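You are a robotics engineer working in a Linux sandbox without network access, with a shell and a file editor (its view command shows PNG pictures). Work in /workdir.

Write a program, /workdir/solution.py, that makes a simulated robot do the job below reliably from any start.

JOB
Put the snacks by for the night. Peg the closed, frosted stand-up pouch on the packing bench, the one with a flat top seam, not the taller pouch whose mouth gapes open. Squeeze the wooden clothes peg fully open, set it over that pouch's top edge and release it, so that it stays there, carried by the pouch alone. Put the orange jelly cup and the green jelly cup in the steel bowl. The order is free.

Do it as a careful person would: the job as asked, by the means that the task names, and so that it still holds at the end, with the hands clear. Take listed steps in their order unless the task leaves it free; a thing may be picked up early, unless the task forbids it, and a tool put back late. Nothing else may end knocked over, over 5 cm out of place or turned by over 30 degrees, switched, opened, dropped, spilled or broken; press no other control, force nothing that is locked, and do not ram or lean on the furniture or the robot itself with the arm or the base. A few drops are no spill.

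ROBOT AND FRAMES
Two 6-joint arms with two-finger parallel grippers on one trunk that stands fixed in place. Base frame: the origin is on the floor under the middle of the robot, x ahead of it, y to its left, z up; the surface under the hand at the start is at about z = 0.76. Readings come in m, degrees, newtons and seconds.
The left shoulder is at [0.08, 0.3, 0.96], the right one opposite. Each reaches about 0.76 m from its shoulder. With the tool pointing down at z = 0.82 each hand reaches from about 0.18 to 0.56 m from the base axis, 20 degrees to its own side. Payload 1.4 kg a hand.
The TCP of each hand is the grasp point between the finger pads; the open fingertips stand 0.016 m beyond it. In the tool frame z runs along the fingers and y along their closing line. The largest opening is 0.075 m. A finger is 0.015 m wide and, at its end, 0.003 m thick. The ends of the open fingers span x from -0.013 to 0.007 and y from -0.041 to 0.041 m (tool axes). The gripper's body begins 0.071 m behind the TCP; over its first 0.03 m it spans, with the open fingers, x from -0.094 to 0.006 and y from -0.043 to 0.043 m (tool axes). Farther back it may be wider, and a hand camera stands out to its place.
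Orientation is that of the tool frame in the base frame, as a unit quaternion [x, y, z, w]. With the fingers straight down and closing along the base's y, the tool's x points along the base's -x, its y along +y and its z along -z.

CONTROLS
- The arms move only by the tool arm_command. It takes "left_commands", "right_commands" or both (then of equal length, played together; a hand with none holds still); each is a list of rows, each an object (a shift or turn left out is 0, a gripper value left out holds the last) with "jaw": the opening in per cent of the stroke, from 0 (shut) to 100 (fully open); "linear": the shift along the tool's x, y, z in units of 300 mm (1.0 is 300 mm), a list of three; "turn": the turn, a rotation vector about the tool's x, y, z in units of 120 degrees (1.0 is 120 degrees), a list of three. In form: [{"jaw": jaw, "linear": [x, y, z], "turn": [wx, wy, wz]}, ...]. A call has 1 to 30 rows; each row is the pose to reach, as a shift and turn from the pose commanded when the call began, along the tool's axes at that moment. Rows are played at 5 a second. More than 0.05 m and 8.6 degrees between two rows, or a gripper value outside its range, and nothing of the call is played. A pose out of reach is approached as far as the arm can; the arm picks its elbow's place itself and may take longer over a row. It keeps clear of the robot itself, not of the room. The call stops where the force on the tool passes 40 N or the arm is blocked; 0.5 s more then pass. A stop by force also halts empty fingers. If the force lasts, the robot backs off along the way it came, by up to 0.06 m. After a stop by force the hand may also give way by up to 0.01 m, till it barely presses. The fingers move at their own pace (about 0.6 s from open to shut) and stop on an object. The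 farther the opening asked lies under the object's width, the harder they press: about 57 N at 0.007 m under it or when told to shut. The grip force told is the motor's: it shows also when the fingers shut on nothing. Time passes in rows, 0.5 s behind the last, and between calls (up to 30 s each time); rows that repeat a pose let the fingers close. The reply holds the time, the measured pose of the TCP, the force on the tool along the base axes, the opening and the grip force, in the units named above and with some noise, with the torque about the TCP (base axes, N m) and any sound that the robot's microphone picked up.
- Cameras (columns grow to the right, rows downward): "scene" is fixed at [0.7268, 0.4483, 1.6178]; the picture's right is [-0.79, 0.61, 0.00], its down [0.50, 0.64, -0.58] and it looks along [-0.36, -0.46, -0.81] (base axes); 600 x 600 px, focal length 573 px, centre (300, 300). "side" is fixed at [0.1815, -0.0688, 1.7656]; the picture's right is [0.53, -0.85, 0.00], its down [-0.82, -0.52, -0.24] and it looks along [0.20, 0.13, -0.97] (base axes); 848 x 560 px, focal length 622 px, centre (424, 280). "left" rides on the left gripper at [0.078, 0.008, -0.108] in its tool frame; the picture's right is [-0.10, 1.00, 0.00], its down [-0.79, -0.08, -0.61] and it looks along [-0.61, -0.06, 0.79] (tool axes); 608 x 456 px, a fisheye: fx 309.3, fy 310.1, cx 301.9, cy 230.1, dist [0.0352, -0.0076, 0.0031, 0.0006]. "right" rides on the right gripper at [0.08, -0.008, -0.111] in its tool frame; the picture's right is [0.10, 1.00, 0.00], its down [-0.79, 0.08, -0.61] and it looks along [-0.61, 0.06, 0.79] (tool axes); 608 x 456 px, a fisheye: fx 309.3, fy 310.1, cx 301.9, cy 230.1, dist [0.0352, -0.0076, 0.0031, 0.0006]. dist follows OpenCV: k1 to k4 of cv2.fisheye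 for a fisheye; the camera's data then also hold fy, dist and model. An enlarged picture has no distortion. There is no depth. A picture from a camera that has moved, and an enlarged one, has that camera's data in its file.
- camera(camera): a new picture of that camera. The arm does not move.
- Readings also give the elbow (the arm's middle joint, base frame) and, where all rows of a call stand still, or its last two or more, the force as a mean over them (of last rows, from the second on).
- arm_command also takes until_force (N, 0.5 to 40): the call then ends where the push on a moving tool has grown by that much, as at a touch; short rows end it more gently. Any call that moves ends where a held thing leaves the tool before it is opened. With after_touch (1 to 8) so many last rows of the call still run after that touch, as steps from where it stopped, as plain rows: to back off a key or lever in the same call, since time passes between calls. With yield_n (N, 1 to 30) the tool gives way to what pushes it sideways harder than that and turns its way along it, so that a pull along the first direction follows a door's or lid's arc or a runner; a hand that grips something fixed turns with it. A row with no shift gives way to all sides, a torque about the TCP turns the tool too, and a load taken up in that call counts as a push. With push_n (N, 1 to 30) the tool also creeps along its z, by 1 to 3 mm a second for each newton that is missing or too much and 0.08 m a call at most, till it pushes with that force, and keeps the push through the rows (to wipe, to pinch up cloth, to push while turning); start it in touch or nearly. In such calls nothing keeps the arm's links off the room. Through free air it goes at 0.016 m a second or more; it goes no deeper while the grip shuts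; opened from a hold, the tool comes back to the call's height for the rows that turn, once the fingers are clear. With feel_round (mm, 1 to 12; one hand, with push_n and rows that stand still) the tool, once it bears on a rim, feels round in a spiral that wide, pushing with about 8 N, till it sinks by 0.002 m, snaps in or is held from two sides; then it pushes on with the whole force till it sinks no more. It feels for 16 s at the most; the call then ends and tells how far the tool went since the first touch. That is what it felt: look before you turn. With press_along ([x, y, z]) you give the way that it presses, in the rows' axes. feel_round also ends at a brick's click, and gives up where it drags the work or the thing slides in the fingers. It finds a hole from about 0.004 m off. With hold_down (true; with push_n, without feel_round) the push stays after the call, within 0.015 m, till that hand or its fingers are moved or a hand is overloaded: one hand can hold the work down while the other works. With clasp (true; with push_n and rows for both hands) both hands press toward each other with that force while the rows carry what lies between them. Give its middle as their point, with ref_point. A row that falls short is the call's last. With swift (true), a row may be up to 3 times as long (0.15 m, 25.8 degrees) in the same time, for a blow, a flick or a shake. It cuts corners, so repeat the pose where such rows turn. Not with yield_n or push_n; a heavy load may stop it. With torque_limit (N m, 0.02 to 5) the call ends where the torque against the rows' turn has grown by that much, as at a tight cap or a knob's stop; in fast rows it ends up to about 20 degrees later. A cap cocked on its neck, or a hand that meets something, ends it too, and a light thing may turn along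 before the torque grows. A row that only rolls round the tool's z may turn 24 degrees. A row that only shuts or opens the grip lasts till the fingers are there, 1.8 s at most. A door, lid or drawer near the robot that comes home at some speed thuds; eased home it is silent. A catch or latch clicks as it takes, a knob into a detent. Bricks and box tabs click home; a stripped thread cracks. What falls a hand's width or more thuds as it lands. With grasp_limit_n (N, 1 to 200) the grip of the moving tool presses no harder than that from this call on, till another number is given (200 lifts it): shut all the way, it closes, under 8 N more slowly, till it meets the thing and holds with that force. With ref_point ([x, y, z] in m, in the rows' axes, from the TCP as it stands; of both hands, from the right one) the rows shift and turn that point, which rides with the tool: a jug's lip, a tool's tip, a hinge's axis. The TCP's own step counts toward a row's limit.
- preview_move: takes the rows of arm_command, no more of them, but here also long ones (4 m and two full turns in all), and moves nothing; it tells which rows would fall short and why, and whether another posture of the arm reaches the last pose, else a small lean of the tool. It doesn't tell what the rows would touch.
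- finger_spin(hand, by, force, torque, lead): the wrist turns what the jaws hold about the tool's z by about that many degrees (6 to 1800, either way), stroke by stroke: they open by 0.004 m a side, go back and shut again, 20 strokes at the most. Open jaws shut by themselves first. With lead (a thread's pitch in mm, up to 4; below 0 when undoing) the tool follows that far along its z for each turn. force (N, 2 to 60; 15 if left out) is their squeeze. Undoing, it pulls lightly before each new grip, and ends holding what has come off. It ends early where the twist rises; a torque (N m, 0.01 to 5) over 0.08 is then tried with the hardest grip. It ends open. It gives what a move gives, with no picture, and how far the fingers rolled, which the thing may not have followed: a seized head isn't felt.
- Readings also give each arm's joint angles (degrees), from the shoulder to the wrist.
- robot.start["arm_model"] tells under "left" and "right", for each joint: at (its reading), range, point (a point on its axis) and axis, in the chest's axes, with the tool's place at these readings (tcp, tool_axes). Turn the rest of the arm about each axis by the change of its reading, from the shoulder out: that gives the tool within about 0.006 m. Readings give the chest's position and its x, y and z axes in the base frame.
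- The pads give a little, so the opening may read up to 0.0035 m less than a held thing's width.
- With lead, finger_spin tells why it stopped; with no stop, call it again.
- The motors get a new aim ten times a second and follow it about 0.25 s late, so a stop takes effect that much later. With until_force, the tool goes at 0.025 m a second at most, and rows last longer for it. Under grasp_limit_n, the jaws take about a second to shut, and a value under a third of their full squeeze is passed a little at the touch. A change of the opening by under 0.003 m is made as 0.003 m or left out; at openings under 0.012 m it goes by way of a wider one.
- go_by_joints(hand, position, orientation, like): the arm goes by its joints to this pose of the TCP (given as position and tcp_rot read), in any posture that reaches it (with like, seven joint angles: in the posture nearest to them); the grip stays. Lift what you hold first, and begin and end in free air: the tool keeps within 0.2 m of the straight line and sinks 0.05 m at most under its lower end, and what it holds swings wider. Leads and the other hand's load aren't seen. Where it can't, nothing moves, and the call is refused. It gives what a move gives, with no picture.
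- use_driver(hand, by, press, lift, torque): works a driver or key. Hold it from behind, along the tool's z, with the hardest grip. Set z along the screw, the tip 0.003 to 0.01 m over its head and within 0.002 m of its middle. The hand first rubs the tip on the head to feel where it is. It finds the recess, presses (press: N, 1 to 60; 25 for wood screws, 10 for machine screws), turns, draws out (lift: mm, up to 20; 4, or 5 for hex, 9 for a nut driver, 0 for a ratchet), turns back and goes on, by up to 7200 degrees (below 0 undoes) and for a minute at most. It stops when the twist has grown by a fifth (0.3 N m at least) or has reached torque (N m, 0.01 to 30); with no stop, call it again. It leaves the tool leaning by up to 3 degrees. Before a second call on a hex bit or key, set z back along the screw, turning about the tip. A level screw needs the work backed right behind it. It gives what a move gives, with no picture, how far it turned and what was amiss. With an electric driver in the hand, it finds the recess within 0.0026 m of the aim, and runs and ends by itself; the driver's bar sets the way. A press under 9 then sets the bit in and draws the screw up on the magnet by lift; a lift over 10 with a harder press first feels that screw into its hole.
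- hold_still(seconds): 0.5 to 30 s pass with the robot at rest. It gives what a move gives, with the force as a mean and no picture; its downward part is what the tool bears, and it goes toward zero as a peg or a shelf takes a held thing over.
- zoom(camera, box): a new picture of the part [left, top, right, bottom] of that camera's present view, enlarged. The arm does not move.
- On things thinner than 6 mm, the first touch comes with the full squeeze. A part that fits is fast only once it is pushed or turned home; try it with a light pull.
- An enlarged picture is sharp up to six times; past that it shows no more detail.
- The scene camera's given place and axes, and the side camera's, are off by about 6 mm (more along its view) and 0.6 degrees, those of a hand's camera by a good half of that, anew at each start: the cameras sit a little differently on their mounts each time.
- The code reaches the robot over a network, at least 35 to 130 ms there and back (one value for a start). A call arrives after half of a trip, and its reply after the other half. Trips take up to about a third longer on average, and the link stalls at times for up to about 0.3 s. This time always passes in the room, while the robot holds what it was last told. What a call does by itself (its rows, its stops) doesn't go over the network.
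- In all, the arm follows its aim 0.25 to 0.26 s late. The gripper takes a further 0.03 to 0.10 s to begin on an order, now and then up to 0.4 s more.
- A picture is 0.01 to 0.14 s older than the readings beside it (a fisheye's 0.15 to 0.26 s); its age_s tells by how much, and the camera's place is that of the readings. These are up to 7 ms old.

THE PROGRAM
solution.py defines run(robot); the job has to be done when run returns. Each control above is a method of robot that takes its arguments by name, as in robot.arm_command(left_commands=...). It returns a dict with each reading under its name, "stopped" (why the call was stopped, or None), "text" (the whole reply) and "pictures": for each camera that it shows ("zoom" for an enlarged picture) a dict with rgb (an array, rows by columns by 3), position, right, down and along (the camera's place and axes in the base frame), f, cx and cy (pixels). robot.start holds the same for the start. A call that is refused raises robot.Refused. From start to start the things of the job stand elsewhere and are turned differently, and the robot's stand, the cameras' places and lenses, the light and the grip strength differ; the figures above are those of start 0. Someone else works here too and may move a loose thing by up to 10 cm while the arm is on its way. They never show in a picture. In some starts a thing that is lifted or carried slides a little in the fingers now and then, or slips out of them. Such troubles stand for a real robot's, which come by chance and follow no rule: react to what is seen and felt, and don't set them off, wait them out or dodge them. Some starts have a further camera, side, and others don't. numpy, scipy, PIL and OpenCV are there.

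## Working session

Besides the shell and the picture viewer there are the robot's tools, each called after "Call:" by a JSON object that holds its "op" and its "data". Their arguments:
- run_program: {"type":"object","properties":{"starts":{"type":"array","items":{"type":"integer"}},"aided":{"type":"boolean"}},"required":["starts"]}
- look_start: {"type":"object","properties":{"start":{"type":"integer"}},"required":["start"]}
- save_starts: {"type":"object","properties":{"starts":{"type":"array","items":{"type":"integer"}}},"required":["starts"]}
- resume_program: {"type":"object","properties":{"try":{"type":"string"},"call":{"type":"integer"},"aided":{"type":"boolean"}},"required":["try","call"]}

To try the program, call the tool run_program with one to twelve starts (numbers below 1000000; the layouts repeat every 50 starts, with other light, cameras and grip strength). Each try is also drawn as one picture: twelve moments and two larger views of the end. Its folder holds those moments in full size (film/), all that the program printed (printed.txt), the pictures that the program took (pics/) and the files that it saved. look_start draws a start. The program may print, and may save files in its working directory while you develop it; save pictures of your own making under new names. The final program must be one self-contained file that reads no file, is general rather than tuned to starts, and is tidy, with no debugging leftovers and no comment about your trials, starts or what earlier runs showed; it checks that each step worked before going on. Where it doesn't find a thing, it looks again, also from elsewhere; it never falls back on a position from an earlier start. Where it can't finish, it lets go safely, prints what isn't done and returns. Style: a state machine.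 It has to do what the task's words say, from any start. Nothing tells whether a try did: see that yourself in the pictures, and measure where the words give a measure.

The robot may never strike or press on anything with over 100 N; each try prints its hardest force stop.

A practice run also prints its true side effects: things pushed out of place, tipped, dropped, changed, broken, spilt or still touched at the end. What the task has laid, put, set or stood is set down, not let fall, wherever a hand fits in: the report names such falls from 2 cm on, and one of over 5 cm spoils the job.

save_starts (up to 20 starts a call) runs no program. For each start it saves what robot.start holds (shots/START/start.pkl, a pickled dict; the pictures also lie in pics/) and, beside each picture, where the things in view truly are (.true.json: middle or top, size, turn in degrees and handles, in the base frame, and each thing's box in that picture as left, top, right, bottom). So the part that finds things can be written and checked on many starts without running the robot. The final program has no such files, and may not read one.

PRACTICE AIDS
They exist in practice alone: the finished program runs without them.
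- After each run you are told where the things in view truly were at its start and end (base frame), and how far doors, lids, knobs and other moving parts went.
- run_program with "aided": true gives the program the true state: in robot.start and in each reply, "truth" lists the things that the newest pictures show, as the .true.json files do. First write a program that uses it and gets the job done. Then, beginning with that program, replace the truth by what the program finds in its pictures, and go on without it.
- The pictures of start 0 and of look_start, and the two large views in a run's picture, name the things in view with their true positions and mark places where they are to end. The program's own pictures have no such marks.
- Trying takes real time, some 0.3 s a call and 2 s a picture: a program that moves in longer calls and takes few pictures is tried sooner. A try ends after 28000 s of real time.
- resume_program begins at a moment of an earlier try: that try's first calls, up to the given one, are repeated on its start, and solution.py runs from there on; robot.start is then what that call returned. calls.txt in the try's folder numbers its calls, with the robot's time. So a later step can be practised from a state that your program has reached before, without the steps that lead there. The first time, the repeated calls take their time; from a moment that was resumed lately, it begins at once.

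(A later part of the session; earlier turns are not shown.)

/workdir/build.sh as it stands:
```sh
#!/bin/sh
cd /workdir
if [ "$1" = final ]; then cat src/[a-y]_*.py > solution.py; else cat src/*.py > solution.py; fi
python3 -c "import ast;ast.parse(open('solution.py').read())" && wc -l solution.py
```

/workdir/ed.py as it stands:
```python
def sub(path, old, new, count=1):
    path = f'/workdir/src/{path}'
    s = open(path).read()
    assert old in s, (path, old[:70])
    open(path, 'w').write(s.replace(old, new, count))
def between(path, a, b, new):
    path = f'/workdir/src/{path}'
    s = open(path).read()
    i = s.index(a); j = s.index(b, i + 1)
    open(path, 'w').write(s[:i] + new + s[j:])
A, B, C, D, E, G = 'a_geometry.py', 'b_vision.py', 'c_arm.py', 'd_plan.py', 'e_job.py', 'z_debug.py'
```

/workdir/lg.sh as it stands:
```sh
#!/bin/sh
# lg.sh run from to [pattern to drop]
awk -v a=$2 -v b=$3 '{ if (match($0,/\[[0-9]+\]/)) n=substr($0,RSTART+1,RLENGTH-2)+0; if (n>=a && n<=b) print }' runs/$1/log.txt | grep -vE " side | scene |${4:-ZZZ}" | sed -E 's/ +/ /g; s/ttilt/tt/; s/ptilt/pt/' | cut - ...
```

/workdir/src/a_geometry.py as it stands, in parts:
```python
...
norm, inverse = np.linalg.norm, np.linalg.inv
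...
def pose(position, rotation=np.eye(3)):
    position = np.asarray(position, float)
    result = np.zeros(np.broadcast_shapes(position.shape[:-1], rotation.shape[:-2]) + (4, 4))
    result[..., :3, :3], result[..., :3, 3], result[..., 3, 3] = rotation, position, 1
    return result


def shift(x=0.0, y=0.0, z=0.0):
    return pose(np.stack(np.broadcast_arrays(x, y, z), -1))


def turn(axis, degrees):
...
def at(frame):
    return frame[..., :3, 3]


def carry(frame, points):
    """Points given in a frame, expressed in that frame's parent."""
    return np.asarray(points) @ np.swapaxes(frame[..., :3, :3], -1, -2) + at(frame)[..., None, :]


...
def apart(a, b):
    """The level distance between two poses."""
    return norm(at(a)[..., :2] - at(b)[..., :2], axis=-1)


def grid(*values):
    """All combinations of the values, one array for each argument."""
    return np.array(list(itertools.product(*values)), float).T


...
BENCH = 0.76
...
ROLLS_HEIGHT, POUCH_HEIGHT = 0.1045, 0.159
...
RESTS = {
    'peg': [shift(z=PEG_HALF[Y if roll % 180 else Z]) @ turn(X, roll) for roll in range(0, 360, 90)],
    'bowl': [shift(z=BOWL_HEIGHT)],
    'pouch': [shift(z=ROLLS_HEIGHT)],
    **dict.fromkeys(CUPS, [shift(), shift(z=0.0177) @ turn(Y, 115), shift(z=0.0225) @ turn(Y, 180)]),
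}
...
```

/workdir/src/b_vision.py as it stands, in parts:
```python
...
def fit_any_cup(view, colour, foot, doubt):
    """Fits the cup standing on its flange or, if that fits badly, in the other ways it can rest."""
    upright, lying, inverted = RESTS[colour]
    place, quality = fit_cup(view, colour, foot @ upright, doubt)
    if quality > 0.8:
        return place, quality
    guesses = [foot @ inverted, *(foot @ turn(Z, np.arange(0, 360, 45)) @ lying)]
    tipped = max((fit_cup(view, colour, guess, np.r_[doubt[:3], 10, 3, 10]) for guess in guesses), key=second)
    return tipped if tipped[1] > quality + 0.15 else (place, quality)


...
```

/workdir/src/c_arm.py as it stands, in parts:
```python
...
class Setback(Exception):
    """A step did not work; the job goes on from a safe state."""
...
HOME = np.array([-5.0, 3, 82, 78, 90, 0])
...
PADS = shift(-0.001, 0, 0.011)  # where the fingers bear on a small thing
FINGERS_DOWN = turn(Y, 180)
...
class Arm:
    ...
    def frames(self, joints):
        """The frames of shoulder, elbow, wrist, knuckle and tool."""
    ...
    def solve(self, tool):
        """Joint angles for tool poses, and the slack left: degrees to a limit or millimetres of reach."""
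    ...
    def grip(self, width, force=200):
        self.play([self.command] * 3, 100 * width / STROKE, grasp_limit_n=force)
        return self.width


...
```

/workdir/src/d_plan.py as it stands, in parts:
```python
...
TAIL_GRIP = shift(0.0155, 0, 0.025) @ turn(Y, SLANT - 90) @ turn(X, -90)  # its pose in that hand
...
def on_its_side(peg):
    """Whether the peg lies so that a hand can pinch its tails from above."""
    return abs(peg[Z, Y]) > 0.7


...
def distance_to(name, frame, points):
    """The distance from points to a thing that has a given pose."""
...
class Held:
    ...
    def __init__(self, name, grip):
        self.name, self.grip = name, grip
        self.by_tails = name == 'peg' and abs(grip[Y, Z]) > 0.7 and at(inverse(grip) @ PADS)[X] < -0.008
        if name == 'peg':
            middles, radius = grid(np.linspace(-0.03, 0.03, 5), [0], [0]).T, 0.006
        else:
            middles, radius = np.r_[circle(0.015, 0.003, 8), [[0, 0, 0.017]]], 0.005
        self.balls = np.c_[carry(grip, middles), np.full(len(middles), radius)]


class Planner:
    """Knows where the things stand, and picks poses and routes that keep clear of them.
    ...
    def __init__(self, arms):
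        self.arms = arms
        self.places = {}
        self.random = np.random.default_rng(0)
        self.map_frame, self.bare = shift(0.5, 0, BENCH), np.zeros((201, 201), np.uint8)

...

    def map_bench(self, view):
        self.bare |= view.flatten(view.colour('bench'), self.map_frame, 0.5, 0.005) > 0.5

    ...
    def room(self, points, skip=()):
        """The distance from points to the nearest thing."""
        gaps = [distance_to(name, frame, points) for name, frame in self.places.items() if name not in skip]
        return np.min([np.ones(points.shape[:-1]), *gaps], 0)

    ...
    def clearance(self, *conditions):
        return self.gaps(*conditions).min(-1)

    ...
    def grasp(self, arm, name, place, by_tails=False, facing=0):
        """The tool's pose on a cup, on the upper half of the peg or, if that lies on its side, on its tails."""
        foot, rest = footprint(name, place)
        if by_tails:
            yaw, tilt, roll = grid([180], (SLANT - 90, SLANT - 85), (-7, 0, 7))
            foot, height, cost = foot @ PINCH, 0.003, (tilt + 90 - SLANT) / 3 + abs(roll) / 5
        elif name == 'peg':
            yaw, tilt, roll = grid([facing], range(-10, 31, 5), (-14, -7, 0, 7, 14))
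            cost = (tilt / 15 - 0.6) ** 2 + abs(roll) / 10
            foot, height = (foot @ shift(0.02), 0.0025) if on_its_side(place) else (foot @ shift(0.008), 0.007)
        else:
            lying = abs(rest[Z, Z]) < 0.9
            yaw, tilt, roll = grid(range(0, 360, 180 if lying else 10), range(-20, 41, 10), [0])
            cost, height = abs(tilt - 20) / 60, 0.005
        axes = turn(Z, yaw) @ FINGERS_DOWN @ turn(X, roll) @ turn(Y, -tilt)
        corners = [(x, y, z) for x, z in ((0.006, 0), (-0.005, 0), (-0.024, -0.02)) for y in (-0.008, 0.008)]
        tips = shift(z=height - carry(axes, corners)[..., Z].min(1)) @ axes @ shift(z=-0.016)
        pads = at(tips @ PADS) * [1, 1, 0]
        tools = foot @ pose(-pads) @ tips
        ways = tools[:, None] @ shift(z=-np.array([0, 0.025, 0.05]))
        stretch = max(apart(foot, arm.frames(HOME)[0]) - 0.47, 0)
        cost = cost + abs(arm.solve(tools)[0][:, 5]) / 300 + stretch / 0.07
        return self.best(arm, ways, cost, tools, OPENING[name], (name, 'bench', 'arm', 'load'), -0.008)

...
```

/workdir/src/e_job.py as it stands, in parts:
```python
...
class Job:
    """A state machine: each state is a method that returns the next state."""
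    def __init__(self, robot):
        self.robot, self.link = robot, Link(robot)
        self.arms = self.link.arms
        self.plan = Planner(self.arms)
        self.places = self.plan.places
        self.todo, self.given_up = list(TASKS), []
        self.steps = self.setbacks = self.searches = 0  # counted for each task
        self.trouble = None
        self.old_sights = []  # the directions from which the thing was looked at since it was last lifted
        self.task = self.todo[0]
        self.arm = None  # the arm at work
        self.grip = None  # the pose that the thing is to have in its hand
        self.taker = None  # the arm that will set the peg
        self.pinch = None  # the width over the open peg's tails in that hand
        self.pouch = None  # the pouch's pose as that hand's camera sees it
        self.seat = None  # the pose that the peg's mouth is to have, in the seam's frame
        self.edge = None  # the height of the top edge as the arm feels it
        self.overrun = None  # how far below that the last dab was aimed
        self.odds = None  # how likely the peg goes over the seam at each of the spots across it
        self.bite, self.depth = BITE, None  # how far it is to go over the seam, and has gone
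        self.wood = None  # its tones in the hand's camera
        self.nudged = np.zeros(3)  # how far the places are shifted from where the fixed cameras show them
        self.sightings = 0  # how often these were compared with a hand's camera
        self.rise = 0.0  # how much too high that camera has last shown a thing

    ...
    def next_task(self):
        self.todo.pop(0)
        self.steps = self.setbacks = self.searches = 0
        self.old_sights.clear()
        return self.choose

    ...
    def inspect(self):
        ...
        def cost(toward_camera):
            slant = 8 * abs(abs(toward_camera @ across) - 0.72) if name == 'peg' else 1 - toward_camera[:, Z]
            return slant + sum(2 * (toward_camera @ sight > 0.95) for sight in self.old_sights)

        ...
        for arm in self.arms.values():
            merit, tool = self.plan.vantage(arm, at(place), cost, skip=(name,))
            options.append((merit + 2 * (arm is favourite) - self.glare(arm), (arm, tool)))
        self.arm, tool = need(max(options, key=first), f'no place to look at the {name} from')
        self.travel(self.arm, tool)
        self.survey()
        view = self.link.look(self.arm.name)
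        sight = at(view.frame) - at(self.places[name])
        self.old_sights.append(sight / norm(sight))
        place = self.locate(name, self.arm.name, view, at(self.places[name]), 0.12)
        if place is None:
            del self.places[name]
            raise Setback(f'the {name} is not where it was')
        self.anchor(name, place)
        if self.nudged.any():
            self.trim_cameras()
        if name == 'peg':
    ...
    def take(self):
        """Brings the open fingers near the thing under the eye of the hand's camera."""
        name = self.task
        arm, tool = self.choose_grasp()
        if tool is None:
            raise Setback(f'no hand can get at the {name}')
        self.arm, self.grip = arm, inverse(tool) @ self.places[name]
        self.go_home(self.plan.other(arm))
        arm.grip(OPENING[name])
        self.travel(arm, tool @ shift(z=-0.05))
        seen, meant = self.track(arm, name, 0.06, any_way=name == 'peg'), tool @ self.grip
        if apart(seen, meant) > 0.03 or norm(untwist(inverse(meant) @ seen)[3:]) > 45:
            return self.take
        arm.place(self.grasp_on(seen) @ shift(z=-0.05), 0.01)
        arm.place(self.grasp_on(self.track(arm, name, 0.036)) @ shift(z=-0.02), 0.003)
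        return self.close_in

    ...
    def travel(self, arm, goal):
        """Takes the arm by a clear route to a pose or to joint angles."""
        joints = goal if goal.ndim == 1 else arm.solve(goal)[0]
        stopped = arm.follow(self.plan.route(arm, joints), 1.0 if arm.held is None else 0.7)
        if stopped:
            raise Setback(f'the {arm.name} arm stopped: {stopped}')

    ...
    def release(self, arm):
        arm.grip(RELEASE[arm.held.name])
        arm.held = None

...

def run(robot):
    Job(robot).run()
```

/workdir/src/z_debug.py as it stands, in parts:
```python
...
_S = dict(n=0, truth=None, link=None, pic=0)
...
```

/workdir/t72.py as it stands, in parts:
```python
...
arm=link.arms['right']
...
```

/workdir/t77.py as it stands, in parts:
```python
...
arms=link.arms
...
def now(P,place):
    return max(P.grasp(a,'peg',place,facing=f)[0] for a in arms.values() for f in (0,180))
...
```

```bash
cd /workdir && ./lg.sh 113_start606 292 305 "vantage|fork|onto" 170; ./lg.sh 113_start606 345 351 "vantage|fork|onto" 170; ./lg.sh 113_start606 373 379 "vantage|fork|onto" 170;  ./lg.sh 113_start606 413 419 "vantage|fork|onto" 170; grep calibrate runs/113_start606/log.txt
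```

```text
 [292] #791 left peg q=0.83 at [373.7 -5.4 760.8] err [-4.3 -7.4 -7.2] yaw -9.8 tt 90 intool [-32.3 -11.5 210.9] up [-7.6 9.7 56. ]
 [292] #792 left peg q=0.86 at [373.9 -5.5 760.6] err [-4.1 -7.5 -7.4] yaw 172.8 tt 90 intool [-32.5 -11.4 211.1] up [ 5.6 -9.9 56.2]
 [292] #793 left peg q=1.00 at [373. -3.4 762.5] err [-5. -5.4 -5.5] yaw -4.0 tt 90 intool [-31.3 -11.5 208.4] up [-2.9 57.1 -3. ]
 [292] #794 left peg q=0.98 at [373.1 -3.3 762.5] err [-4.9 -5.3 -5.5] yaw 175.4 tt 90 intool [-31.3 -11.5 208.3] up [ 3.4 57.1 3.3]
[292] t=513.5 TAKE ['peg'] left
 [293] grip left (0.028,) -> 0.0278 F=0.1
 [296] #795 left peg q=0.95 at [390.9 2.1 764.2] err [12.9 0.1 -3.8] yaw -2.8 tt 90 intool [28.9 3. 87. ] up [-4.5 57.1 -0.7]
 [296] #796 left peg q=0.95 at [391. 2.1 764.1] err [13. 0.1 -3.9] yaw -2.8 tt 90 intool [28.8 3. 87.2] up [-4.1 57.1 -0.7]
 [296] #797 left peg q=0.95 at [390.9 2.1 764. ] err [12.9 0.1 -4. ] yaw -2.8 tt 90 intool [28.7 3. 87.2] up [-3.7 57.2 -0.8]
 [297] line left left [ 0.7 2.7 -1.4 0. 0.1 0.2] F=[-1.3, 3.5, 1.3] w=0.0278
 [298] #798 left peg q=0.96 at [391.2 4.1 764.5] err [13.2 2.1 -3.5] yaw -2.5 tt 90 intool [14.6 0.9 75. ] up [-3.8 57.1 -1.7]
 [298] #799 left peg q=0.96 at [391.2 4.1 764.5] err [13.2 2.1 -3.5] yaw -2.5 tt 90 intool [14.6 0.9 75. ] up [-3.8 57.1 -1.7]
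 [298] #800 left peg q=0.96 at [391.2 4.1 764.5] err [13.2 2.1 -3.5] yaw -2.5 tt 90 intool [14.6 0.9 75. ] up [-3.8 57.1 -1.7]
 [299] line left left [-1.5 -1.9 1.7 0.2 0.2 0.1] F=[-0.8, -1.1, 1.1] w=0.0278
[299] t=538.0 CLOSE_IN ['peg'] left
 [300] #801 left peg q=0.98 at [390.9 2.9 764. ] err [12.9 0.9 -4. ] yaw -2.6 tt 90 intool [10.7 -1.6 47.5] up [-2.7 57.2 -2.7]
 [300] #802 left peg q=0.98 at [390.9 2.9 764. ] err [12.9 0.9 -4. ] yaw -2.6 tt 90 intool [10.7 -1.6 47.5] up [-2.7 57.2 -2.7]
 [300] #803 left peg q=0.98 at [390.9 2.9 764. ] err [12.9 0.9 -4. ] yaw -2.6 tt 90 intool [10.7 -1.6 47.5] up [-2.7 57.2 -2.7]
 [301] line left left [ 0.5 0.6 0.4 -0.4 0.1 0. ] F=[-0.7, -0.7, 1.6] w=0.0278
 [302] #804 left peg q=0.98 at [391.1 1.3 763.3] err [13.1 -0.7 -4.7] yaw -2.6 tt 90 intool [13.1 1.6 26.4] up [-2.1 57.2 -2.6]
 [302] #805 left peg q=0.98 at [391.1 1.3 763.3] err [13.1 -0.7 -4.7] yaw -2.6 tt 90 intool [13.1 1.6 26.4] up [-2.1 57.2 -2.6]
 [302] #806 left peg q=0.98 at [391.1 1.3 763.3] err [13.1 -0.7 -4.7] yaw -2.6 tt 90 intool [13.1 1.6 26.4] up [-2.1 57.2 -2.6]
[302] t=540.8 LIFT ['peg'] left
 SOUND ['heard: thud']
 [303] grip left (0, 200) -> 0.0053 F=54.2 z=762.0
 [304] grip left (0, 28) -> 0.0054 F=28.2 z=761.9
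 [305] grip left (0,) -> 0.0053 F=53.9 z=761.9
 [345] #861 left peg q=0.96 at [404.1 16.6 761.3] err [12.1 0.6 -6.7] yaw -3.2 tt 90 intool [16.8 0.9 72.1] up [-4.4 57.1 -1.9]
 [345] #862 left peg q=0.96 at [404.1 16.6 761.3] err [12.1 0.6 -6.7] yaw -3.2 tt 90 intool [16.8 0.9 72.1] up [-4.4 57.1 -1.9]
 [345] #863 left peg q=0.96 at [404.1 16.6 761.3] err [12.1 0.6 -6.7] yaw -3.2 tt 90 intool [16.8 0.9 72.1] up [-4.4 57.1 -1.9]
 [346] line left left [ 0.7 -0.6 0.1 -0. -0. -0.2] F=[-2.3, 2.9, 0.6] w=0.0282
[346] t=629.7 CLOSE_IN ['peg'] left
 [347] #864 left peg q=0.98 at [403.8 15.9 761.3] err [11.8 -0.1 -6.7] yaw -3.2 tt 90 intool [12.9 -0.5 46. ] up [-3.5 57.1 -2.8]
 [347] #865 left peg q=0.98 at [403.8 15.9 761.3] err [11.8 -0.1 -6.7] yaw -3.2 tt 90 intool [12.9 -0.5 46. ] up [-3.5 57.1 -2.8]
 [347] #866 left peg q=0.98 at [403.8 15.9 761.5] err [11.8 -0.1 -6.5] yaw -3.2 tt 90 intool [13. -0.5 45.8] up [-4. 57.1 -2.8]
 [348] line left left [-0.6 -1. 0.9 0.2 0. 0.4] F=[-2.2, 1.5, 1.1] w=0.0282
 [349] #867 left peg q=0.98 at [404.3 15. 761.3] err [12.3 -1. -6.7] yaw -3.1 tt 90 intool [12.5 -0.7 26.8] up [-3.9 57.1 -2.7]
 [349] #868 left peg q=0.98 at [404.3 15. 761.3] err [12.3 -1. -6.7] yaw -3.1 tt 90 intool [12.5 -0.7 26.8] up [-3.8 57.1 -2.7]
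 [349] #869 left peg q=0.98 at [404.3 15. 761.3] err [12.3 -1. -6.7] yaw -3.1 tt 90 intool [12.6 -0.7 26.8] up [-3.9 57.1 -2.7]
[349] t=632.5 LIFT ['peg'] left
 SOUND ['heard: thud']
 [350] grip left (0, 200) -> 0.0 F=39.1 z=766.2
lift: the peg is not in the left hand
[350] t=635.9 RECOVER ['peg'] left
 [351] grip left (0.044,) -> 0.0435 F=0.1
 [373] #924 left peg q=0.96 at [416.4 19.5 763.6] err [13.4 1.5 -4.4] yaw -2.5 tt 90 intool [15.4 -0.1 75.7] up [-3.7 57.1 -2.1]
 [373] #925 left peg q=0.96 at [416.4 19.5 763.6] err [13.4 1.5 -4.4] yaw -2.5 tt 90 intool [15.4 -0.1 75.7] up [-3.7 57.1 -2.1]
 [373] #926 left peg q=0.97 at [416.3 19.5 762.7] err [13.3 1.5 -5.3] yaw -2.7 tt 90 intool [14.8 -0.2 76.5] up [-1.2 57.3 -1.8]
 [374] line left left [-0.4 -1.4 1.7 0.1 0. -0. ] F=[-0.8, -0.1, 1.9] w=0.0275
[374] t=677.1 CLOSE_IN ['peg'] left
 [375] #927 left peg q=0.98 at [416.4 18.2 763.8] err [13.4 0.2 -4.2] yaw -2.6 tt 90 intool [13.7 -0.7 45.8] up [-2.6 57.2 -2.8]
 [375] #928 left peg q=0.98 at [416.4 18.2 763.8] err [13.4 0.2 -4.2] yaw -2.6 tt 90 intool [13.7 -0.7 45.8] up [-2.6 57.2 -2.8]
 [375] #929 left peg q=0.98 at [416.4 18.2 763.8] err [13.4 0.2 -4.2] yaw -2.6 tt 90 intool [13.7 -0.7 45.8] up [-2.7 57.2 -2.8]
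 [376] line left left [-0.1 -0.5 -0.4 0.2 -0.1 -0.3] F=[-1.2, 0.3, 2.9] w=0.0275
 [377] #930 left peg q=0.98 at [416.7 17. 763.6] err [13.7 -1. -4.4] yaw -2.5 tt 90 intool [12.9 -0.2 25.2] up [-3.3 57.1 -3. ]
 [377] #931 left peg q=0.98 at [416.7 17. 763.6] err [13.7 -1. -4.4] yaw -2.5 tt 90 intool [12.9 -0.2 25.2] up [-3.3 57.1 -3. ]
 [377] #932 left peg q=0.98 at [416.7 17. 763.6] err [13.7 -1. -4.4] yaw -2.5 tt 90 intool [12.9 -0.2 25.2] up [-3.3 57.1 -3. ]
[377] t=680.8 LIFT ['peg'] left
 SOUND ['heard: thud']
 [378] grip left (0, 200) -> 0.004 F=53.8 z=761.3
 [379] grip left (0, 28) -> 0.0043 F=28.5 z=761.3
 [413] #987 left peg q=0.98 at [406.4 18.8 762.7] err [11.4 -0.2 -5.3] yaw -3.2 tt 90 intool [15.4 -0.4 77. ] up [-0.8 57.3 -2. ]
 [413] #988 left peg q=0.98 at [406.4 18.8 762.7] err [11.4 -0.2 -5.3] yaw -3.2 tt 90 intool [15.4 -0.4 77. ] up [-0.7 57.3 -2. ]
 [413] #989 left peg q=0.97 at [406.6 18.8 763.8] err [11.6 -0.2 -4.2] yaw -3.0 tt 90 intool [16. -0.3 76.1] up [-3.6 57.1 -2.3]
 [414] line left left [-0.5 -0.3 0.9 0.4 -0. 0.2] F=[-0.2, -0.1, 1.7] w=0.0283
[414] t=741.1 CLOSE_IN ['peg'] left
 [415] #990 left peg q=0.98 at [408. 18.6 763.9] err [13. -0.4 -4.1] yaw -2.8 tt 90 intool [15.5 -0.2 45.6] up [-2.9 57.2 -2.2]
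 [415] #991 left peg q=0.98 at [408. 18.6 763.9] err [13. -0.4 -4.1] yaw -2.8 tt 90 intool [15.5 -0.2 45.6] up [-2.9 57.2 -2.2]
 [415] #992 left peg q=0.98 at [408. 18.6 763.9] err [13. -0.4 -4.1] yaw -2.8 tt 90 intool [15.5 -0.2 45.6] up [-2.9 57.2 -2.2]
 [416] line left left [ 0.5 1. -0.3 -0.1 -0.1 -0.2] F=[-1.6, 2.5, 2.9] w=0.0283
 [417] #993 left peg q=0.97 at [408.4 17.7 763.1] err [13.4 -1.3 -4.9] yaw -2.7 tt 90 intool [13.4 1.5 26.1] up [-3.2 57.2 -2.7]
 [417] #994 left peg q=0.97 at [408.4 17.7 763.1] err [13.4 -1.3 -4.9] yaw -2.7 tt 90 intool [13.4 1.5 26.1] up [-3.1 57.2 -2.7]
 [417] #995 left peg q=0.97 at [408.4 17.7 763.1] err [13.4 -1.3 -4.9] yaw -2.7 tt 90 intool [13.4 1.5 26.1] up [-3.2 57.1 -2.7]
[417] t=744.3 LIFT ['peg'] left
 SOUND ['heard: thud']
 [418] grip left (0, 200) -> 0.0077 F=54.0 z=761.5
 [419] grip left (0, 28) -> 0.0078 F=28.0 z=761.6
  [1] calibrate [-2.6 -1.4  0.5]
  [3] calibrate [ 1.1 -1.3 -2.8]
```

```bash
cd /workdir && grep -E "orange q|SEARCH|^[a-z]" runs/113_start606/log.txt | sed -E 's/ +/ /g; s/ yaw.*//' | awk '{ if ($0 ~ /q=0\.[0-4]/) next; print }' | head -70 | cut -c1-110
```

```text
no side
 [8] #8 scene orange q=0.57 at [786.4 69.8 778.2] err [412.4 160.8 18.2]
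 [8] #9 scene orange q=0.50 at [783.5 76.6 793.7] err [409.5 167.6 33.7]
 [8] #13 scene orange q=0.50 at [794.9 72.6 776.5] err [420.9 163.6 16.5]
 [14] #21 scene orange q=0.54 at [792.8 70.9 776. ] err [418.8 161.9 16. ]
 [14] #22 scene orange q=0.58 at [787. 69.9 778.9] err [413. 160.9 18.9]
 [14] #23 scene orange q=0.50 at [783.3 76.1 793. ] err [409.3 167.1 33. ]
 [14] #24 scene orange q=0.52 at [789. 57.6 759.2] err [415. 148.6 -0.8]
 [44] #59 scene orange q=0.60 at [774.5 65.4 775.4] err [168.5 348.4 11.4]
[45] t=69.0 SEARCH ['green cup', 'orange cup', 'peg'] right
 [50] #82 scene orange q=0.59 at [773.7 65.7 775.4] err [167.7 348.7 11.4]
 [50] #87 scene orange q=0.50 at [783.7 69.9 775.5] err [177.7 352.9 11.5]
 [57] #104 scene orange q=0.54 at [779.2 65.9 772.6] err [173.2 348.9 8.6]
 [57] #105 scene orange q=0.57 at [774.3 66. 776.2] err [168.3 349. 12.2]
 [57] #111 scene orange q=0.55 at [781.2 70.6 778.8] err [175.2 353.6 14.8]
[58] t=93.1 SEARCH ['orange cup', 'peg'] right
 [63] #127 scene orange q=0.50 at [779. 65.7 772.5] err [173. 348.7 8.5]
 [63] #128 scene orange q=0.60 at [775.3 67.8 778.9] err [169.3 350.8 14.9]
 [63] #129 scene orange q=0.50 at [771.4 73.9 793. ] err [165.4 356.9 29. ]
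 [72] #161 scene orange q=0.60 at [774.7 66.1 776.4] err [168.7 349.1 12.4]
 [72] #162 scene orange q=0.50 at [771. 72.6 791.3] err [165. 355.6 27.3]
 [80] #183 scene orange q=0.53 at [779.9 67. 773.8] err [173.9 350. 9.8]
 [80] #184 scene orange q=0.59 at [773.1 66.9 776.4] err [167.1 349.9 12.4]
 [88] #206 scene orange q=0.54 at [779.6 66.9 774.1] err [173.6 349.9 10.1]
 [88] #207 scene orange q=0.60 at [774.2 64.4 774.2] err [168.2 347.4 10.2]
 [96] #230 scene orange q=0.60 at [774.6 66.2 776.7] err [168.6 349.2 12.7]
 [99] #242 left orange q=0.55 at [761.6 55.3 757.8] err [155.6 338.3 -6.2]
 [99] #243 left orange q=0.51 at [778.5 49.5 734.4] err [172.5 332.5 -29.6]
 [99] #246 left orange q=0.53 at [750.4 78.1 773.7] err [144.4 361.1 9.7]
 [104] #252 scene orange q=0.50 at [779.4 66.3 773.3] err [173.4 349.3 9.3]
 [104] #253 scene orange q=0.58 at [774.1 64.9 774.7] err [168.1 347.9 10.7]
 [107] #262 right orange q=0.76 at [770.6 77.1 770.2] err [164.6 360.1 6.2]
take: no hand can get at the orange cup
 [112] #286 scene orange q=0.58 at [772.8 71.9 776.6] err [166.8 354.9 12.6]
 [119] #309 scene orange q=0.50 at [778.2 72.6 774.6] err [172.2 355.6 10.6]
 [119] #310 scene orange q=0.59 at [772.3 70.9 775.4] err [166.3 353.9 11.4]
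 [121] #318 left orange q=0.54 at [738.7 76.5 804.2] err [132.7 359.5 40.2]
 [121] #321 left orange q=0.52 at [742.1 67.4 786.6] err [136.1 350.4 22.6]
 [121] #322 left orange q=0.60 at [758.6 65.5 760.4] err [152.6 348.5 -3.6]
 [121] #325 left orange q=0.54 at [759.2 68.4 765. ] err [153.2 351.4 1. ]
 [121] #326 left orange q=0.50 at [764.5 63.8 756.2] err [158.5 346.8 -7.8]
inspect: the orange cup is not where it was
 [126] #342 scene orange q=0.59 at [773.1 73.1 778.6] err [167.1 356.1 14.6]
 [126] #343 scene orange q=0.50 at [769.7 79.2 792.8] err [163.7 362.2 28.8]
 [126] #344 scene orange q=0.52 at [774.9 60.6 758.8] err [168.9 343.6 -5.2]
[127] t=218.8 SEARCH ['orange cup', 'peg'] left
 [132] #365 scene orange q=0.57 at [772. 71.7 776.3] err [166. 354.7 12.3]
 [132] #367 scene orange q=0.50 at [775. 60. 757.9] err [169. 343. -6.1]
 [132] #370 scene orange q=0.50 at [781.7 75.3 775.8] err [175.7 358.3 11.8]
 [140] #388 scene orange q=0.58 at [772.4 71.4 776.1] err [166.4 354.4 12.1]
 [140] #389 scene orange q=0.50 at [769.4 78.9 792.2] err [163.4 361.9 28.2]
 [140] #394 scene orange q=0.50 at [780. 76. 777.8] err [174. 359. 13.8]
 [143] #396 right orange q=0.96 at [301.1 18.8 763.5] err [-5.9 4.8 3.5]
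 [151] #410 right orange q=0.89 at [298.5 16.9 762.5] err [-8.5 2.9 2.5]
 [154] #411 right orange q=0.92 at [301.1 10.9 758.1] err [-5.9 -3.1 -1.9]
 [154] #412 right orange q=0.92 at [301.1 10.9 758.1] err [-5.9 -3.1 -1.9]
 [154] #413 right orange q=0.92 at [301.1 10.9 758.1] err [-5.9 -3.1 -1.9]
 [156] #414 right orange q=0.93 at [303.2 10. 757.3] err [-3.8 -4. -2.7]
 [156] #415 right orange q=0.93 at [303.2 10. 757.3] err [-3.8 -4. -2.7]
 [156] #416 right orange q=0.94 at [303.1 10. 757.3] err [-3.9 -4. -2.7]
 [158] #417 right orange q=0.98 at [303.9 10.5 757. ] err [-3.1 -3.5 -3. ]
 [158] #418 right orange q=0.98 at [303.9 10.5 757. ] err [-3.1 -3.5 -3. ]
 [158] #419 right orange q=0.98 at [303.9 10.5 757. ] err [-3.1 -3.5 -3. ]
 [160] #420 right orange q=0.93 at [304.5 10.7 756.9] err [-2.5 -3.3 -3.1]
 [160] #421 right orange q=0.92 at [304.5 10.7 756.9] err [-2.5 -3.3 -3.1]
 [160] #422 right orange q=0.93 at [304.5 10.7 757. ] err [-2.5 -3.3 -3. ]
 [181] #449 scene orange q=0.58 at [771.8 70.7 775.9] err [162.8 312.7 11.9]
 [181] #450 scene orange q=0.52 at [769.1 78.8 793. ] err [160.1 320.8 29. ]
[182] t=317.3 SEARCH ['orange cup', 'peg'] right
 [188] #482 scene orange q=0.61 at [771.5 69.9 775.1] err [162.5 311.9 11.1]
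```

```bash
cd /workdir && cat > t78.py <<'EOF'
import glob,re,numpy as np,collections
R=collections.defaultdict(list)
for p in sorted(glob.glob('runs/1*/log.txt')):
    seen=set()
    for l in open(p):
        m=re.match(r'\s+\[(\d+)\] #\d+ (side|scene) (\w+) q=([\d.]+) at \[([^\]]*)\] err \[([^\]]*)\]',l)
        if not m: continue
        e=np.array(m[6].split(),float);a=np.array(m[5].split(),float);q=float(m[4])
        true=np.hypot(*e[:2])<40
        if q>0.55: R[m[2],m[3],true].append((q,p[5:-8],a,m[1]))
for k,v in sorted(R.items()):
    best={}
    for q,p,a,n in v: best[p,n]=max(best.get((p,n),(0,)),(q,tuple(a.round())))
    per=collections.defaultdict(list)
    for (p,n),x in best.items(): per[p].append(x)
    if k[2]:
        q=np.array([np.median([x[0] for x in xs]) for xs in per.values()]);print(k,len(q),np.percentile(q,(0,2,5,10,50)).round(2))
    else: print(k,[(p,max(xs)) for p,xs in per.items()][:14])
EOF
python3 t78.py | sed 's/np.float64//g; s/np.//g' | cut -c1-900; grep -c "thud" runs/11[23]*/log.txt | tr '\n' ' '
```

```text
('scene', 'bowl', True_) 37 [0.87 0.89 0.9  0.93 1.  ]
('scene', 'green', True_) 35 [0.64 0.77 0.83 0.86 0.95]
('scene', 'orange', False_) [('107_start222', (0.6, ((726.0), (47.0), (782.0)))), ('113_start606', (0.61, ((772.0), (70.0), (775.0))))]
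('scene', 'orange', True_) 37 [0.61 0.67 0.81 0.84 1.  ]
('scene', 'peg', True_) 46 [0.64 0.66 0.69 0.74 0.94]
('scene', 'pouch', True_) 39 [0.56 0.75 0.93 0.94 1.  ]
('side', 'bowl', True_) 21 [0.97 0.98 1.   1.   1.  ]
('side', 'green', True_) 21 [0.82 0.84 0.86 0.87 1.  ]
('side', 'orange', True_) 21 [0.88 0.88 0.89 0.9  0.94]
('side', 'peg', True_) 21 [0.87 0.9  0.94 0.96 1.  ]
('side', 'pouch', True_) 21 [0.94 0.94 0.94 0.94 1.  ]
runs/112_start226/log.txt:2 runs/112_start276/log.txt:2 runs/112_start326/log.txt:2 runs/113_start600/log.txt:2 runs/113_start601/log.txt:2 runs/113_start602/log.txt:2 runs/113_start603/log.txt:2 runs/113_start604/log.txt:2 runs/113_start605/log.txt:2 runs/113_start606/log.txt:5 runs/113_start607/log.txt:1 runs/113_start608/log.txt:2 runs/113_start609/log.txt:2 runs/113_start610/log.txt:2 runs/113_start611/log.txt:2 
```

```bash
cd /workdir && cp -r src src_old5 && cat > p1.py <<'EOF'
from ed import *
sub(B, "return tipped if tipped[1] > quality + 0.15 else (place, quality)", "return tipped if tipped[1] > max(quality + 0.15, 0.7) else (place, quality)")
between(D, "            yaw, tilt, roll = grid([facing], range(-10, 31, 5)", "        else:\n            lying", '''            usual, height = (0.02, 0.0025) if on_its_side(place) else (0.008, 0.007)
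            skew, tilt, roll, along = grid((0, -20, 20), np.r_[-20:30:5, 30:61:10], (0, -7, 7, -14, 14, -28, 28),
                                           (usual, 0.027, -0.014, -0.027))
            cost = (tilt / 15 - 0.6) ** 2 + abs(roll) / 10 + abs(skew) / 6 + 3 * (along != usual) + (along < 0)
            foot, yaw = foot @ shift(along), facing + skew
''')
sub(D, """        stretch = max(apart(foot, arm.frames(HOME)[0]) - 0.47, 0)
        cost = cost + abs(arm.solve(tools)[0][:, 5]) / 300 + stretch / 0.07
""", """        stretch = np.maximum(apart(foot, arm.frames(HOME)[0]) - 0.47, 0)
        cost = cost + abs(arm.solve(tools)[0][:, 5]) / 300 + stretch / 0.07
        for old in self.old_grasps:
            cost += np.exp(-(norm(at((tools - old) @ shift(z=-0.1)), axis=1) / 0.02) ** 2)
""")
sub(D, """        self.places = {}
""", """        self.places = {}
        self.old_sights, self.old_grasps = [], []  # what was tried on the thing since it was last lifted
""")
sub(D, """    def map_bench(""", """    def forget_tries(self):
        self.old_sights, self.old_grasps = [], []

    def map_bench(""")
sub(D, """        self.by_tails = name == 'peg' and abs(grip[Y, Z]) > 0.7 and at(inverse(grip) @ PADS)[X] < -0.008
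""", """        self.by_tails = (name == 'peg' and abs(grip[Y, Z]) > 0.7 and at(inverse(grip) @ PADS)[X] < -0.008
                         and grip[:3, X] @ TAIL_GRIP[:3, X] > 0.8)
""")
sub(E, "        self.old_sights = []  # the directions from which the thing was looked at since it was last lifted\n", "")
sub(E, "self.old_sights.clear()", "self.plan.forget_tries()", 2)
sub(E, "for sight in self.old_sights)", "for sight in self.plan.old_sights)")
sub(E, "        self.old_sights.append(", "        self.plan.old_sights.append(")
sub(E, """        self.arm, self.grip = arm, inverse(tool) @ self.places[name]
""", """        self.arm, self.grip = arm, inverse(tool) @ self.places[name]
        self.plan.old_grasps.append(tool)
""")
sub(G, "def run(robot):", '''_dl = Job.deliver
_S['dropped'] = set()
def _deliver(s):
    if not os.path.exists('/workdir/drop.txt') or s.task in _S['dropped']: return _dl(s)
    _S['dropped'].add(s.task); arm = s.arm; rng = np.random.default_rng(int(abs(at(arm.tool)).sum() * 1e5)); n = 40000
    if s.task == 'peg':
        xy = at(s.places['pouch'])[:2] + rng.uniform(-.12, .12, (n, 2))
        loads = shift(*xy.T, BENCH + 0.03) @ turn(Z, rng.uniform(0, 360, n)) @ FINGERS_DOWN @ turn(Y, rng.uniform(-50, 30, n)) @ turn(X, rng.uniform(-25, 25, n)) @ pose(-at(arm.held.grip)) @ arm.held.grip
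        pts = carry(loads, grid(np.linspace(-.036, .036, 5), [0], [0]).T)
        ok = distance_to('pouch', s.places['pouch'], pts).min(1) < 0.016
    else:
        xy = rng.uniform((.33, -.2), (.48, .2), (n, 2))
        loads = shift(*xy.T, BENCH + 0.05) @ turn(Z, rng.uniform(0, 360, n)) @ turn(Y, rng.uniform(80, 105, n)) @ turn(Z, rng.uniform(0, 360, n))
        ok = s.plan.room(at(loads)) > 0.08
    tools = (loads @ inverse(arm.held.grip))[ok]; tools = tools[arm.solve(tools)[1] > 5][:3000]
    tools = tools[s.plan.clearance(arm, arm.solve(tools)[0], 0.03) > 0.002]
    print(f'  [{_S["n"]}] DROP options', len(tools))
    if not len(tools): return _dl(s)
    s.travel(arm, tools[0]); s.release(arm); s.robot.hold_still(seconds=1)
    raise Setback('dropped on purpose')
Job.deliver = _deliver
def run(robot):''')
EOF
python3 p1.py && ./build.sh && touch drop.txt && echo "green cup,orange cup" > todo.txt && python3 - <<'EOF'
from t77 import *
P=Planner(arms);P.places['pouch']=shift(.485,.106,BENCH+ROLLS_HEIGHT)@turn(Z,63);P.places['bowl']=shift(.578,-.192,.85)
place=shift(.44,.051,BENCH)@turn(Z,111)@RESTS['peg'][1]
t=time.time();print(now(P,place),time.time()-t)
m,tool=P.grasp(arms['right'],'peg',place,facing=180);print(m);P.old_grasps.append(tool);print(P.grasp(arms['right'],'peg',place,facing=180)[0])
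EOF
```

```text
1931 solution.py
-11.307246083946872 0.2542595863342285
-13.788962587543132
-14.678719022892663
```

Call:
{"op": "run_program", "data": {"starts": [650,653,658,660], "aided": true}}

```text
start 650: the program ran to its end; ended at 414 s after 245 calls; force stops 0; side effects: none; picture: runs/114_start650/film.png
truly, at the start (base frame, m): clothes peg jaw middle [0.34, 0.041, 0.769], turned to -0.0 degrees (shut 0.0, open 12.0); clothes peg middle [0.34, 0.036, 0.763], turned 86.0 degrees; green wafer roll pouch middle [0.479, 0.111, 0.84], turned -2.0 degrees; jelly cup middle [0.464, 0.33, 0.771], turned -63.0 degrees; steel mixing bowl middle [0.628, -0.046, 0.805], turned 6.0 degrees; jelly cup middle [0.389, -0.115, 0.771], turned -42.0 degrees; sealer timer dial middle [0.561, -0.365, 0.791], turned to 0.0 degrees (shut 0.0, open 240.0); memo pad middle [0.579, 0.33, 0.764], turned -110.0 degrees; clear wrapper middle [0.621, 0.361, 0.76], its own corners [[0.588, 0.399, 0.76], [0.58, 0.33, 0.76], [0.655, 0.322, 0.76], [0.662, 0.391, 0.76]], 100% lying open; sealer arm middle [0.713, -0.37, 0.902], turned to -0.0 degrees (shut 0.0, open 20.0); heat sealer middle [0.73, -0.37, 0.809], turned -90.0 degrees; tea carton flap middle [0.727, 0.212, 0.768], turned to 52.0 degrees (shut 0.0, open 88.0); foil tea packet middle [0.795, 0.217, 0.77], turned 94.0 degrees; tea carton middle [0.793, 0.217, 0.772], turned 94.0 degrees
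truly, at the end (base frame, m): clothes peg jaw middle [0.34, 0.041, 0.769], turned to -0.0 degrees (shut 0.0, open 12.0); clothes peg middle [0.34, 0.036, 0.763], turned 86.0 degrees; green wafer roll pouch middle [0.479, 0.111, 0.84], turned -2.0 degrees; jelly cup middle [0.278, -0.111, 0.772], turned 113.0 degrees; steel mixing bowl middle [0.628, -0.046, 0.805], turned 6.0 degrees; jelly cup middle [0.625, -0.068, 0.775], turned -31.0 degrees; sealer timer dial middle [0.561, -0.365, 0.791], turned to 0.0 degrees (shut 0.0, open 240.0); memo pad middle [0.579, 0.33, 0.764], turned -110.0 degrees; sealer arm middle [0.713, -0.37, 0.902], turned to -0.0 degrees (shut 0.0, open 20.0); clear wrapper middle [0.621, 0.361, 0.76], its own corners [[0.588, 0.399, 0.76], [0.58, 0.33, 0.76], [0.655, 0.322, 0.76], [0.662, 0.391, 0.76]], 100% lying open
truly, parts that move: clothes peg jaw turns from 0 (shut) to 12 (open) degrees: -0 at the start, -0 to -0 on the way, -0 at the end; sealer timer dial turns from 0 (shut) to 240 (open) degrees: 0 at the start, 0 to 0 on the way, 0 at the end; sealer arm turns from 0 (shut) to 20 (open) degrees: -0 at the start, -0 to -0 on the way, -0 at the end; tea carton flap turns from 0 (shut) to 88 (open) degrees: 52 at the start, 52 to 52 on the way, 52 at the end
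no side
_deliver: dropped on purpose
_deliver: dropped on purpose
The orange cup is not to be found.
The orange cup is not to be found.
The orange cup is not to be found.
Not done: the orange jelly cup in the bowl

start 653: the program ran to its end; ended at 396 s after 247 calls; force stops 0; side effects: jelly cup was let fall 3 cm into its place; picture: runs/114_start653/film.png
truly, at the start (base frame, m): clothes peg jaw middle [0.36, 0.077, 0.769], turned to -0.0 degrees (shut 0.0, open 12.0); clothes peg middle [0.357, 0.081, 0.763], turned -47.0 degrees; green wafer roll pouch middle [0.578, 0.104, 0.84], turned 11.0 degrees; jelly cup middle [0.331, 0.185, 0.771], turned 170.0 degrees; steel mixing bowl middle [0.692, -0.184, 0.805], turned -106.0 degrees; jelly cup middle [0.451, -0.254, 0.771], turned 132.0 degrees; memo pad middle [0.579, 0.23, 0.764], turned -110.0 degrees; sealer timer dial middle [0.561, -0.465, 0.791], turned to 0.0 degrees (shut 0.0, open 240.0); clear wrapper middle [0.621, 0.261, 0.76], its own corners [[0.588, 0.299, 0.76], [0.58, 0.23, 0.76], [0.655, 0.222, 0.76], [0.662, 0.291, 0.76]], 100% lying open; sealer arm middle [0.713, -0.47, 0.902], turned to -0.0 degrees (shut 0.0, open 20.0); heat sealer middle [0.73, -0.47, 0.809], turned -90.0 degrees; tea carton flap middle [0.727, 0.112, 0.768], turned to 52.0 degrees (shut 0.0, open 88.0)
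truly, at the end (base frame, m): clothes peg jaw middle [0.36, 0.077, 0.769], turned to -0.0 degrees (shut 0.0, open 12.0); clothes peg middle [0.357, 0.081, 0.763], turned -47.0 degrees; green wafer roll pouch middle [0.578, 0.104, 0.84], turned 11.0 degrees; jelly cup middle [0.408, -0.132, 0.772], turned 178.0 degrees; steel mixing bowl middle [0.692, -0.184, 0.805], turned -106.0 degrees; jelly cup middle [0.664, -0.167, 0.777], turned -167.0 degrees; sealer timer dial middle [0.561, -0.465, 0.791], turned to 0.0 degrees (shut 0.0, open 240.0); memo pad middle [0.579, 0.23, 0.764], turned -110.0 degrees; clear wrapper middle [0.621, 0.261, 0.76], its own corners [[0.588, 0.299, 0.76], [0.58, 0.23, 0.76], [0.655, 0.222, 0.76], [0.662, 0.291, 0.76]], 100% lying open; sealer arm middle [0.713, -0.47, 0.902], turned to -0.0 degrees (shut 0.0, open 20.0)
truly, parts that move: clothes peg jaw turns from 0 (shut) to 12 (open) degrees: -0 at the start, -0 to -0 on the way, -0 at the end; sealer timer dial turns from 0 (shut) to 240 (open) degrees: 0 at the start, 0 to 0 on the way, 0 at the end; sealer arm turns from 0 (shut) to 20 (open) degrees: -0 at the start, -0 to -0 on the way, -0 at the end; tea carton flap turns from 0 (shut) to 88 (open) degrees: 52 at the start, 52 to 52 on the way, 52 at the end
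no side
_deliver: dropped on purpose
_deliver: dropped on purpose
The orange cup is not to be found.
The orange cup is not to be found.
The orange cup is not to be found.
Not done: the orange jelly cup in the bowl

start 658: the program ran to its end; ended at 770 s after 480 calls; force stops 0; side effects: jelly cup on the floor; picture: runs/114_start658/film.png
truly, at the start (base frame, m): clothes peg jaw middle [0.32, 0.02, 0.769], turned to -0.0 degrees (shut 0.0, open 12.0); clothes peg middle [0.316, 0.018, 0.763], turned 21.0 degrees; green wafer roll pouch middle [0.57, 0.057, 0.84], turned 125.0 degrees; jelly cup middle [0.357, 0.099, 0.771], turned 71.0 degrees; steel mixing bowl middle [0.68, -0.196, 0.805], turned -1.0 degrees; jelly cup middle [0.458, -0.302, 0.771], turned -19.0 degrees; memo pad middle [0.579, 0.23, 0.764], turned -110.0 degrees; sealer timer dial middle [0.561, -0.465, 0.791], turned to 0.0 degrees (shut 0.0, open 240.0); clear wrapper middle [0.621, 0.261, 0.76], its own corners [[0.588, 0.299, 0.76], [0.58, 0.23, 0.76], [0.655, 0.222, 0.76], [0.662, 0.291, 0.76]], 100% lying open; sealer arm middle [0.713, -0.47, 0.902], turned to -0.0 degrees (shut 0.0, open 20.0); heat sealer middle [0.73, -0.47, 0.809], turned -90.0 degrees; tea carton flap middle [0.727, 0.112, 0.768], turned to 52.0 degrees (shut 0.0, open 88.0)
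truly, at the end (base frame, m): clothes peg jaw middle [0.32, 0.02, 0.769], turned to -0.0 degrees (shut 0.0, open 12.0); clothes peg middle [0.316, 0.018, 0.763], turned 21.0 degrees; green wafer roll pouch middle [0.57, 0.057, 0.84], turned 125.0 degrees; jelly cup middle [0.263, 0.058, 0.011], turned 126.0 degrees; steel mixing bowl middle [0.68, -0.196, 0.805], turned -1.0 degrees; jelly cup middle [0.672, -0.22, 0.775], turned -157.0 degrees; sealer timer dial middle [0.561, -0.465, 0.791], turned to 0.0 degrees (shut 0.0, open 240.0); memo pad middle [0.579, 0.23, 0.764], turned -110.0 degrees; clear wrapper middle [0.621, 0.261, 0.76], its own corners [[0.588, 0.299, 0.76], [0.58, 0.23, 0.76], [0.655, 0.222, 0.76], [0.662, 0.291, 0.76]], 100% lying open; sealer arm middle [0.713, -0.47, 0.902], turned to -0.0 degrees (shut 0.0, open 20.0)
truly, parts that move: clothes peg jaw turns from 0 (shut) to 12 (open) degrees: -0 at the start, -0 to -0 on the way, -0 at the end; sealer timer dial turns from 0 (shut) to 240 (open) degrees: 0 at the start, 0 to 0 on the way, 0 at the end; sealer arm turns from 0 (shut) to 20 (open) degrees: -0 at the start, -0 to -0 on the way, -0 at the end; tea carton flap turns from 0 (shut) to 88 (open) degrees: 52 at the start, 52 to 52 on the way, 52 at the end
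 not where it was
inspect: the orange cup is not where it was
inspect: the orange cup is not where it was
inspect: the orange cup is not where it was
inspect: the orange cup is not where it was
inspect: the orange cup is not where it was
inspect: the orange cup is not where it was
inspect: the orange cup is not where it was
inspect: the orange cup is not where it was
inspect: the orange cup is not where it was
inspect: the orange cup is not where it was
Not done: the orange jelly cup in the bowl

start 660: the program ran to its end; ended at 537 s after 347 calls; force stops 0; side effects: jelly cup was let fall 5 cm into its place; picture: runs/114_start660/film.png
truly, at the start (base frame, m): clothes peg jaw middle [0.362, -0.066, 0.769], turned to -0.0 degrees (shut 0.0, open 12.0); clothes peg middle [0.36, -0.07, 0.763], turned 66.0 degrees; green wafer roll pouch middle [0.492, 0.059, 0.84], turned 11.0 degrees; jelly cup middle [0.457, 0.171, 0.771], turned -81.0 degrees; steel mixing bowl middle [0.63, -0.125, 0.805], turned -103.0 degrees; jelly cup middle [0.444, -0.223, 0.771], turned 18.0 degrees; memo pad middle [0.579, 0.28, 0.764], turned -110.0 degrees; sealer timer dial middle [0.561, -0.415, 0.791], turned to 0.0 degrees (shut 0.0, open 240.0); clear wrapper middle [0.621, 0.311, 0.76], its own corners [[0.588, 0.349, 0.76], [0.58, 0.28, 0.76], [0.655, 0.272, 0.76], [0.662, 0.341, 0.76]], 100% lying open; sealer arm middle [0.713, -0.42, 0.902], turned to -0.0 degrees (shut 0.0, open 20.0); heat sealer middle [0.73, -0.42, 0.809], turned -90.0 degrees; tea carton flap middle [0.727, 0.162, 0.768], turned to 52.0 degrees (shut 0.0, open 88.0); foil tea packet middle [0.795, 0.167, 0.77], turned 94.0 degrees; tea carton middle [0.793, 0.167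, 0.772], turned 94.0 degrees
truly, at the end (base frame, m): clothes peg jaw middle [0.362, -0.066, 0.769], turned to -0.0 degrees (shut 0.0, open 12.0); clothes peg middle [0.36, -0.07, 0.763], turned 66.0 degrees; green wafer roll pouch middle [0.492, 0.059, 0.84], turned 11.0 degrees; jelly cup middle [0.386, 0.28, 0.773], turned 28.0 degrees; steel mixing bowl middle [0.63, -0.125, 0.805], turned -103.0 degrees; jelly cup middle [0.618, -0.112, 0.775], turned 104.0 degrees; sealer timer dial middle [0.561, -0.415, 0.791], turned to 0.0 degrees (shut 0.0, open 240.0); memo pad middle [0.579, 0.28, 0.764], turned -110.0 degrees; clear wrapper middle [0.621, 0.311, 0.76], its own corners [[0.588, 0.349, 0.76], [0.58, 0.28, 0.76], [0.655, 0.272, 0.76], [0.662, 0.341, 0.76]], 100% lying open; sealer arm middle [0.713, -0.42, 0.902], turned to -0.0 degrees (shut 0.0, open 20.0)
truly, parts that move: clothes peg jaw turns from 0 (shut) to 12 (open) degrees: -0 at the start, -0 to -0 on the way, -0 at the end; sealer timer dial turns from 0 (shut) to 240 (open) degrees: 0 at the start, 0 to 0 on the way, 0 at the end; sealer arm turns from 0 (shut) to 20 (open) degrees: -0 at the start, -0 to -0 on the way, -0 at the end; tea carton flap turns from 0 (shut) to 88 (open) degrees: 52 at the start, 52 to 52 on the way, 52 at the end
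is not where it was
inspect: the orange cup is not where it was
take: the orange cup is not where it was
inspect: the orange cup is not where it was
inspect: the orange cup is not where it was
take: the orange cup is not where it was
take: the orange cup is not where it was
inspect: the orange cup is not where it was
inspect: the orange cup is not where it was
inspect: the orange cup is not where it was
close_in: the fingers do not get to the orange cup
Not done: the orange jelly cup in the bowl
```

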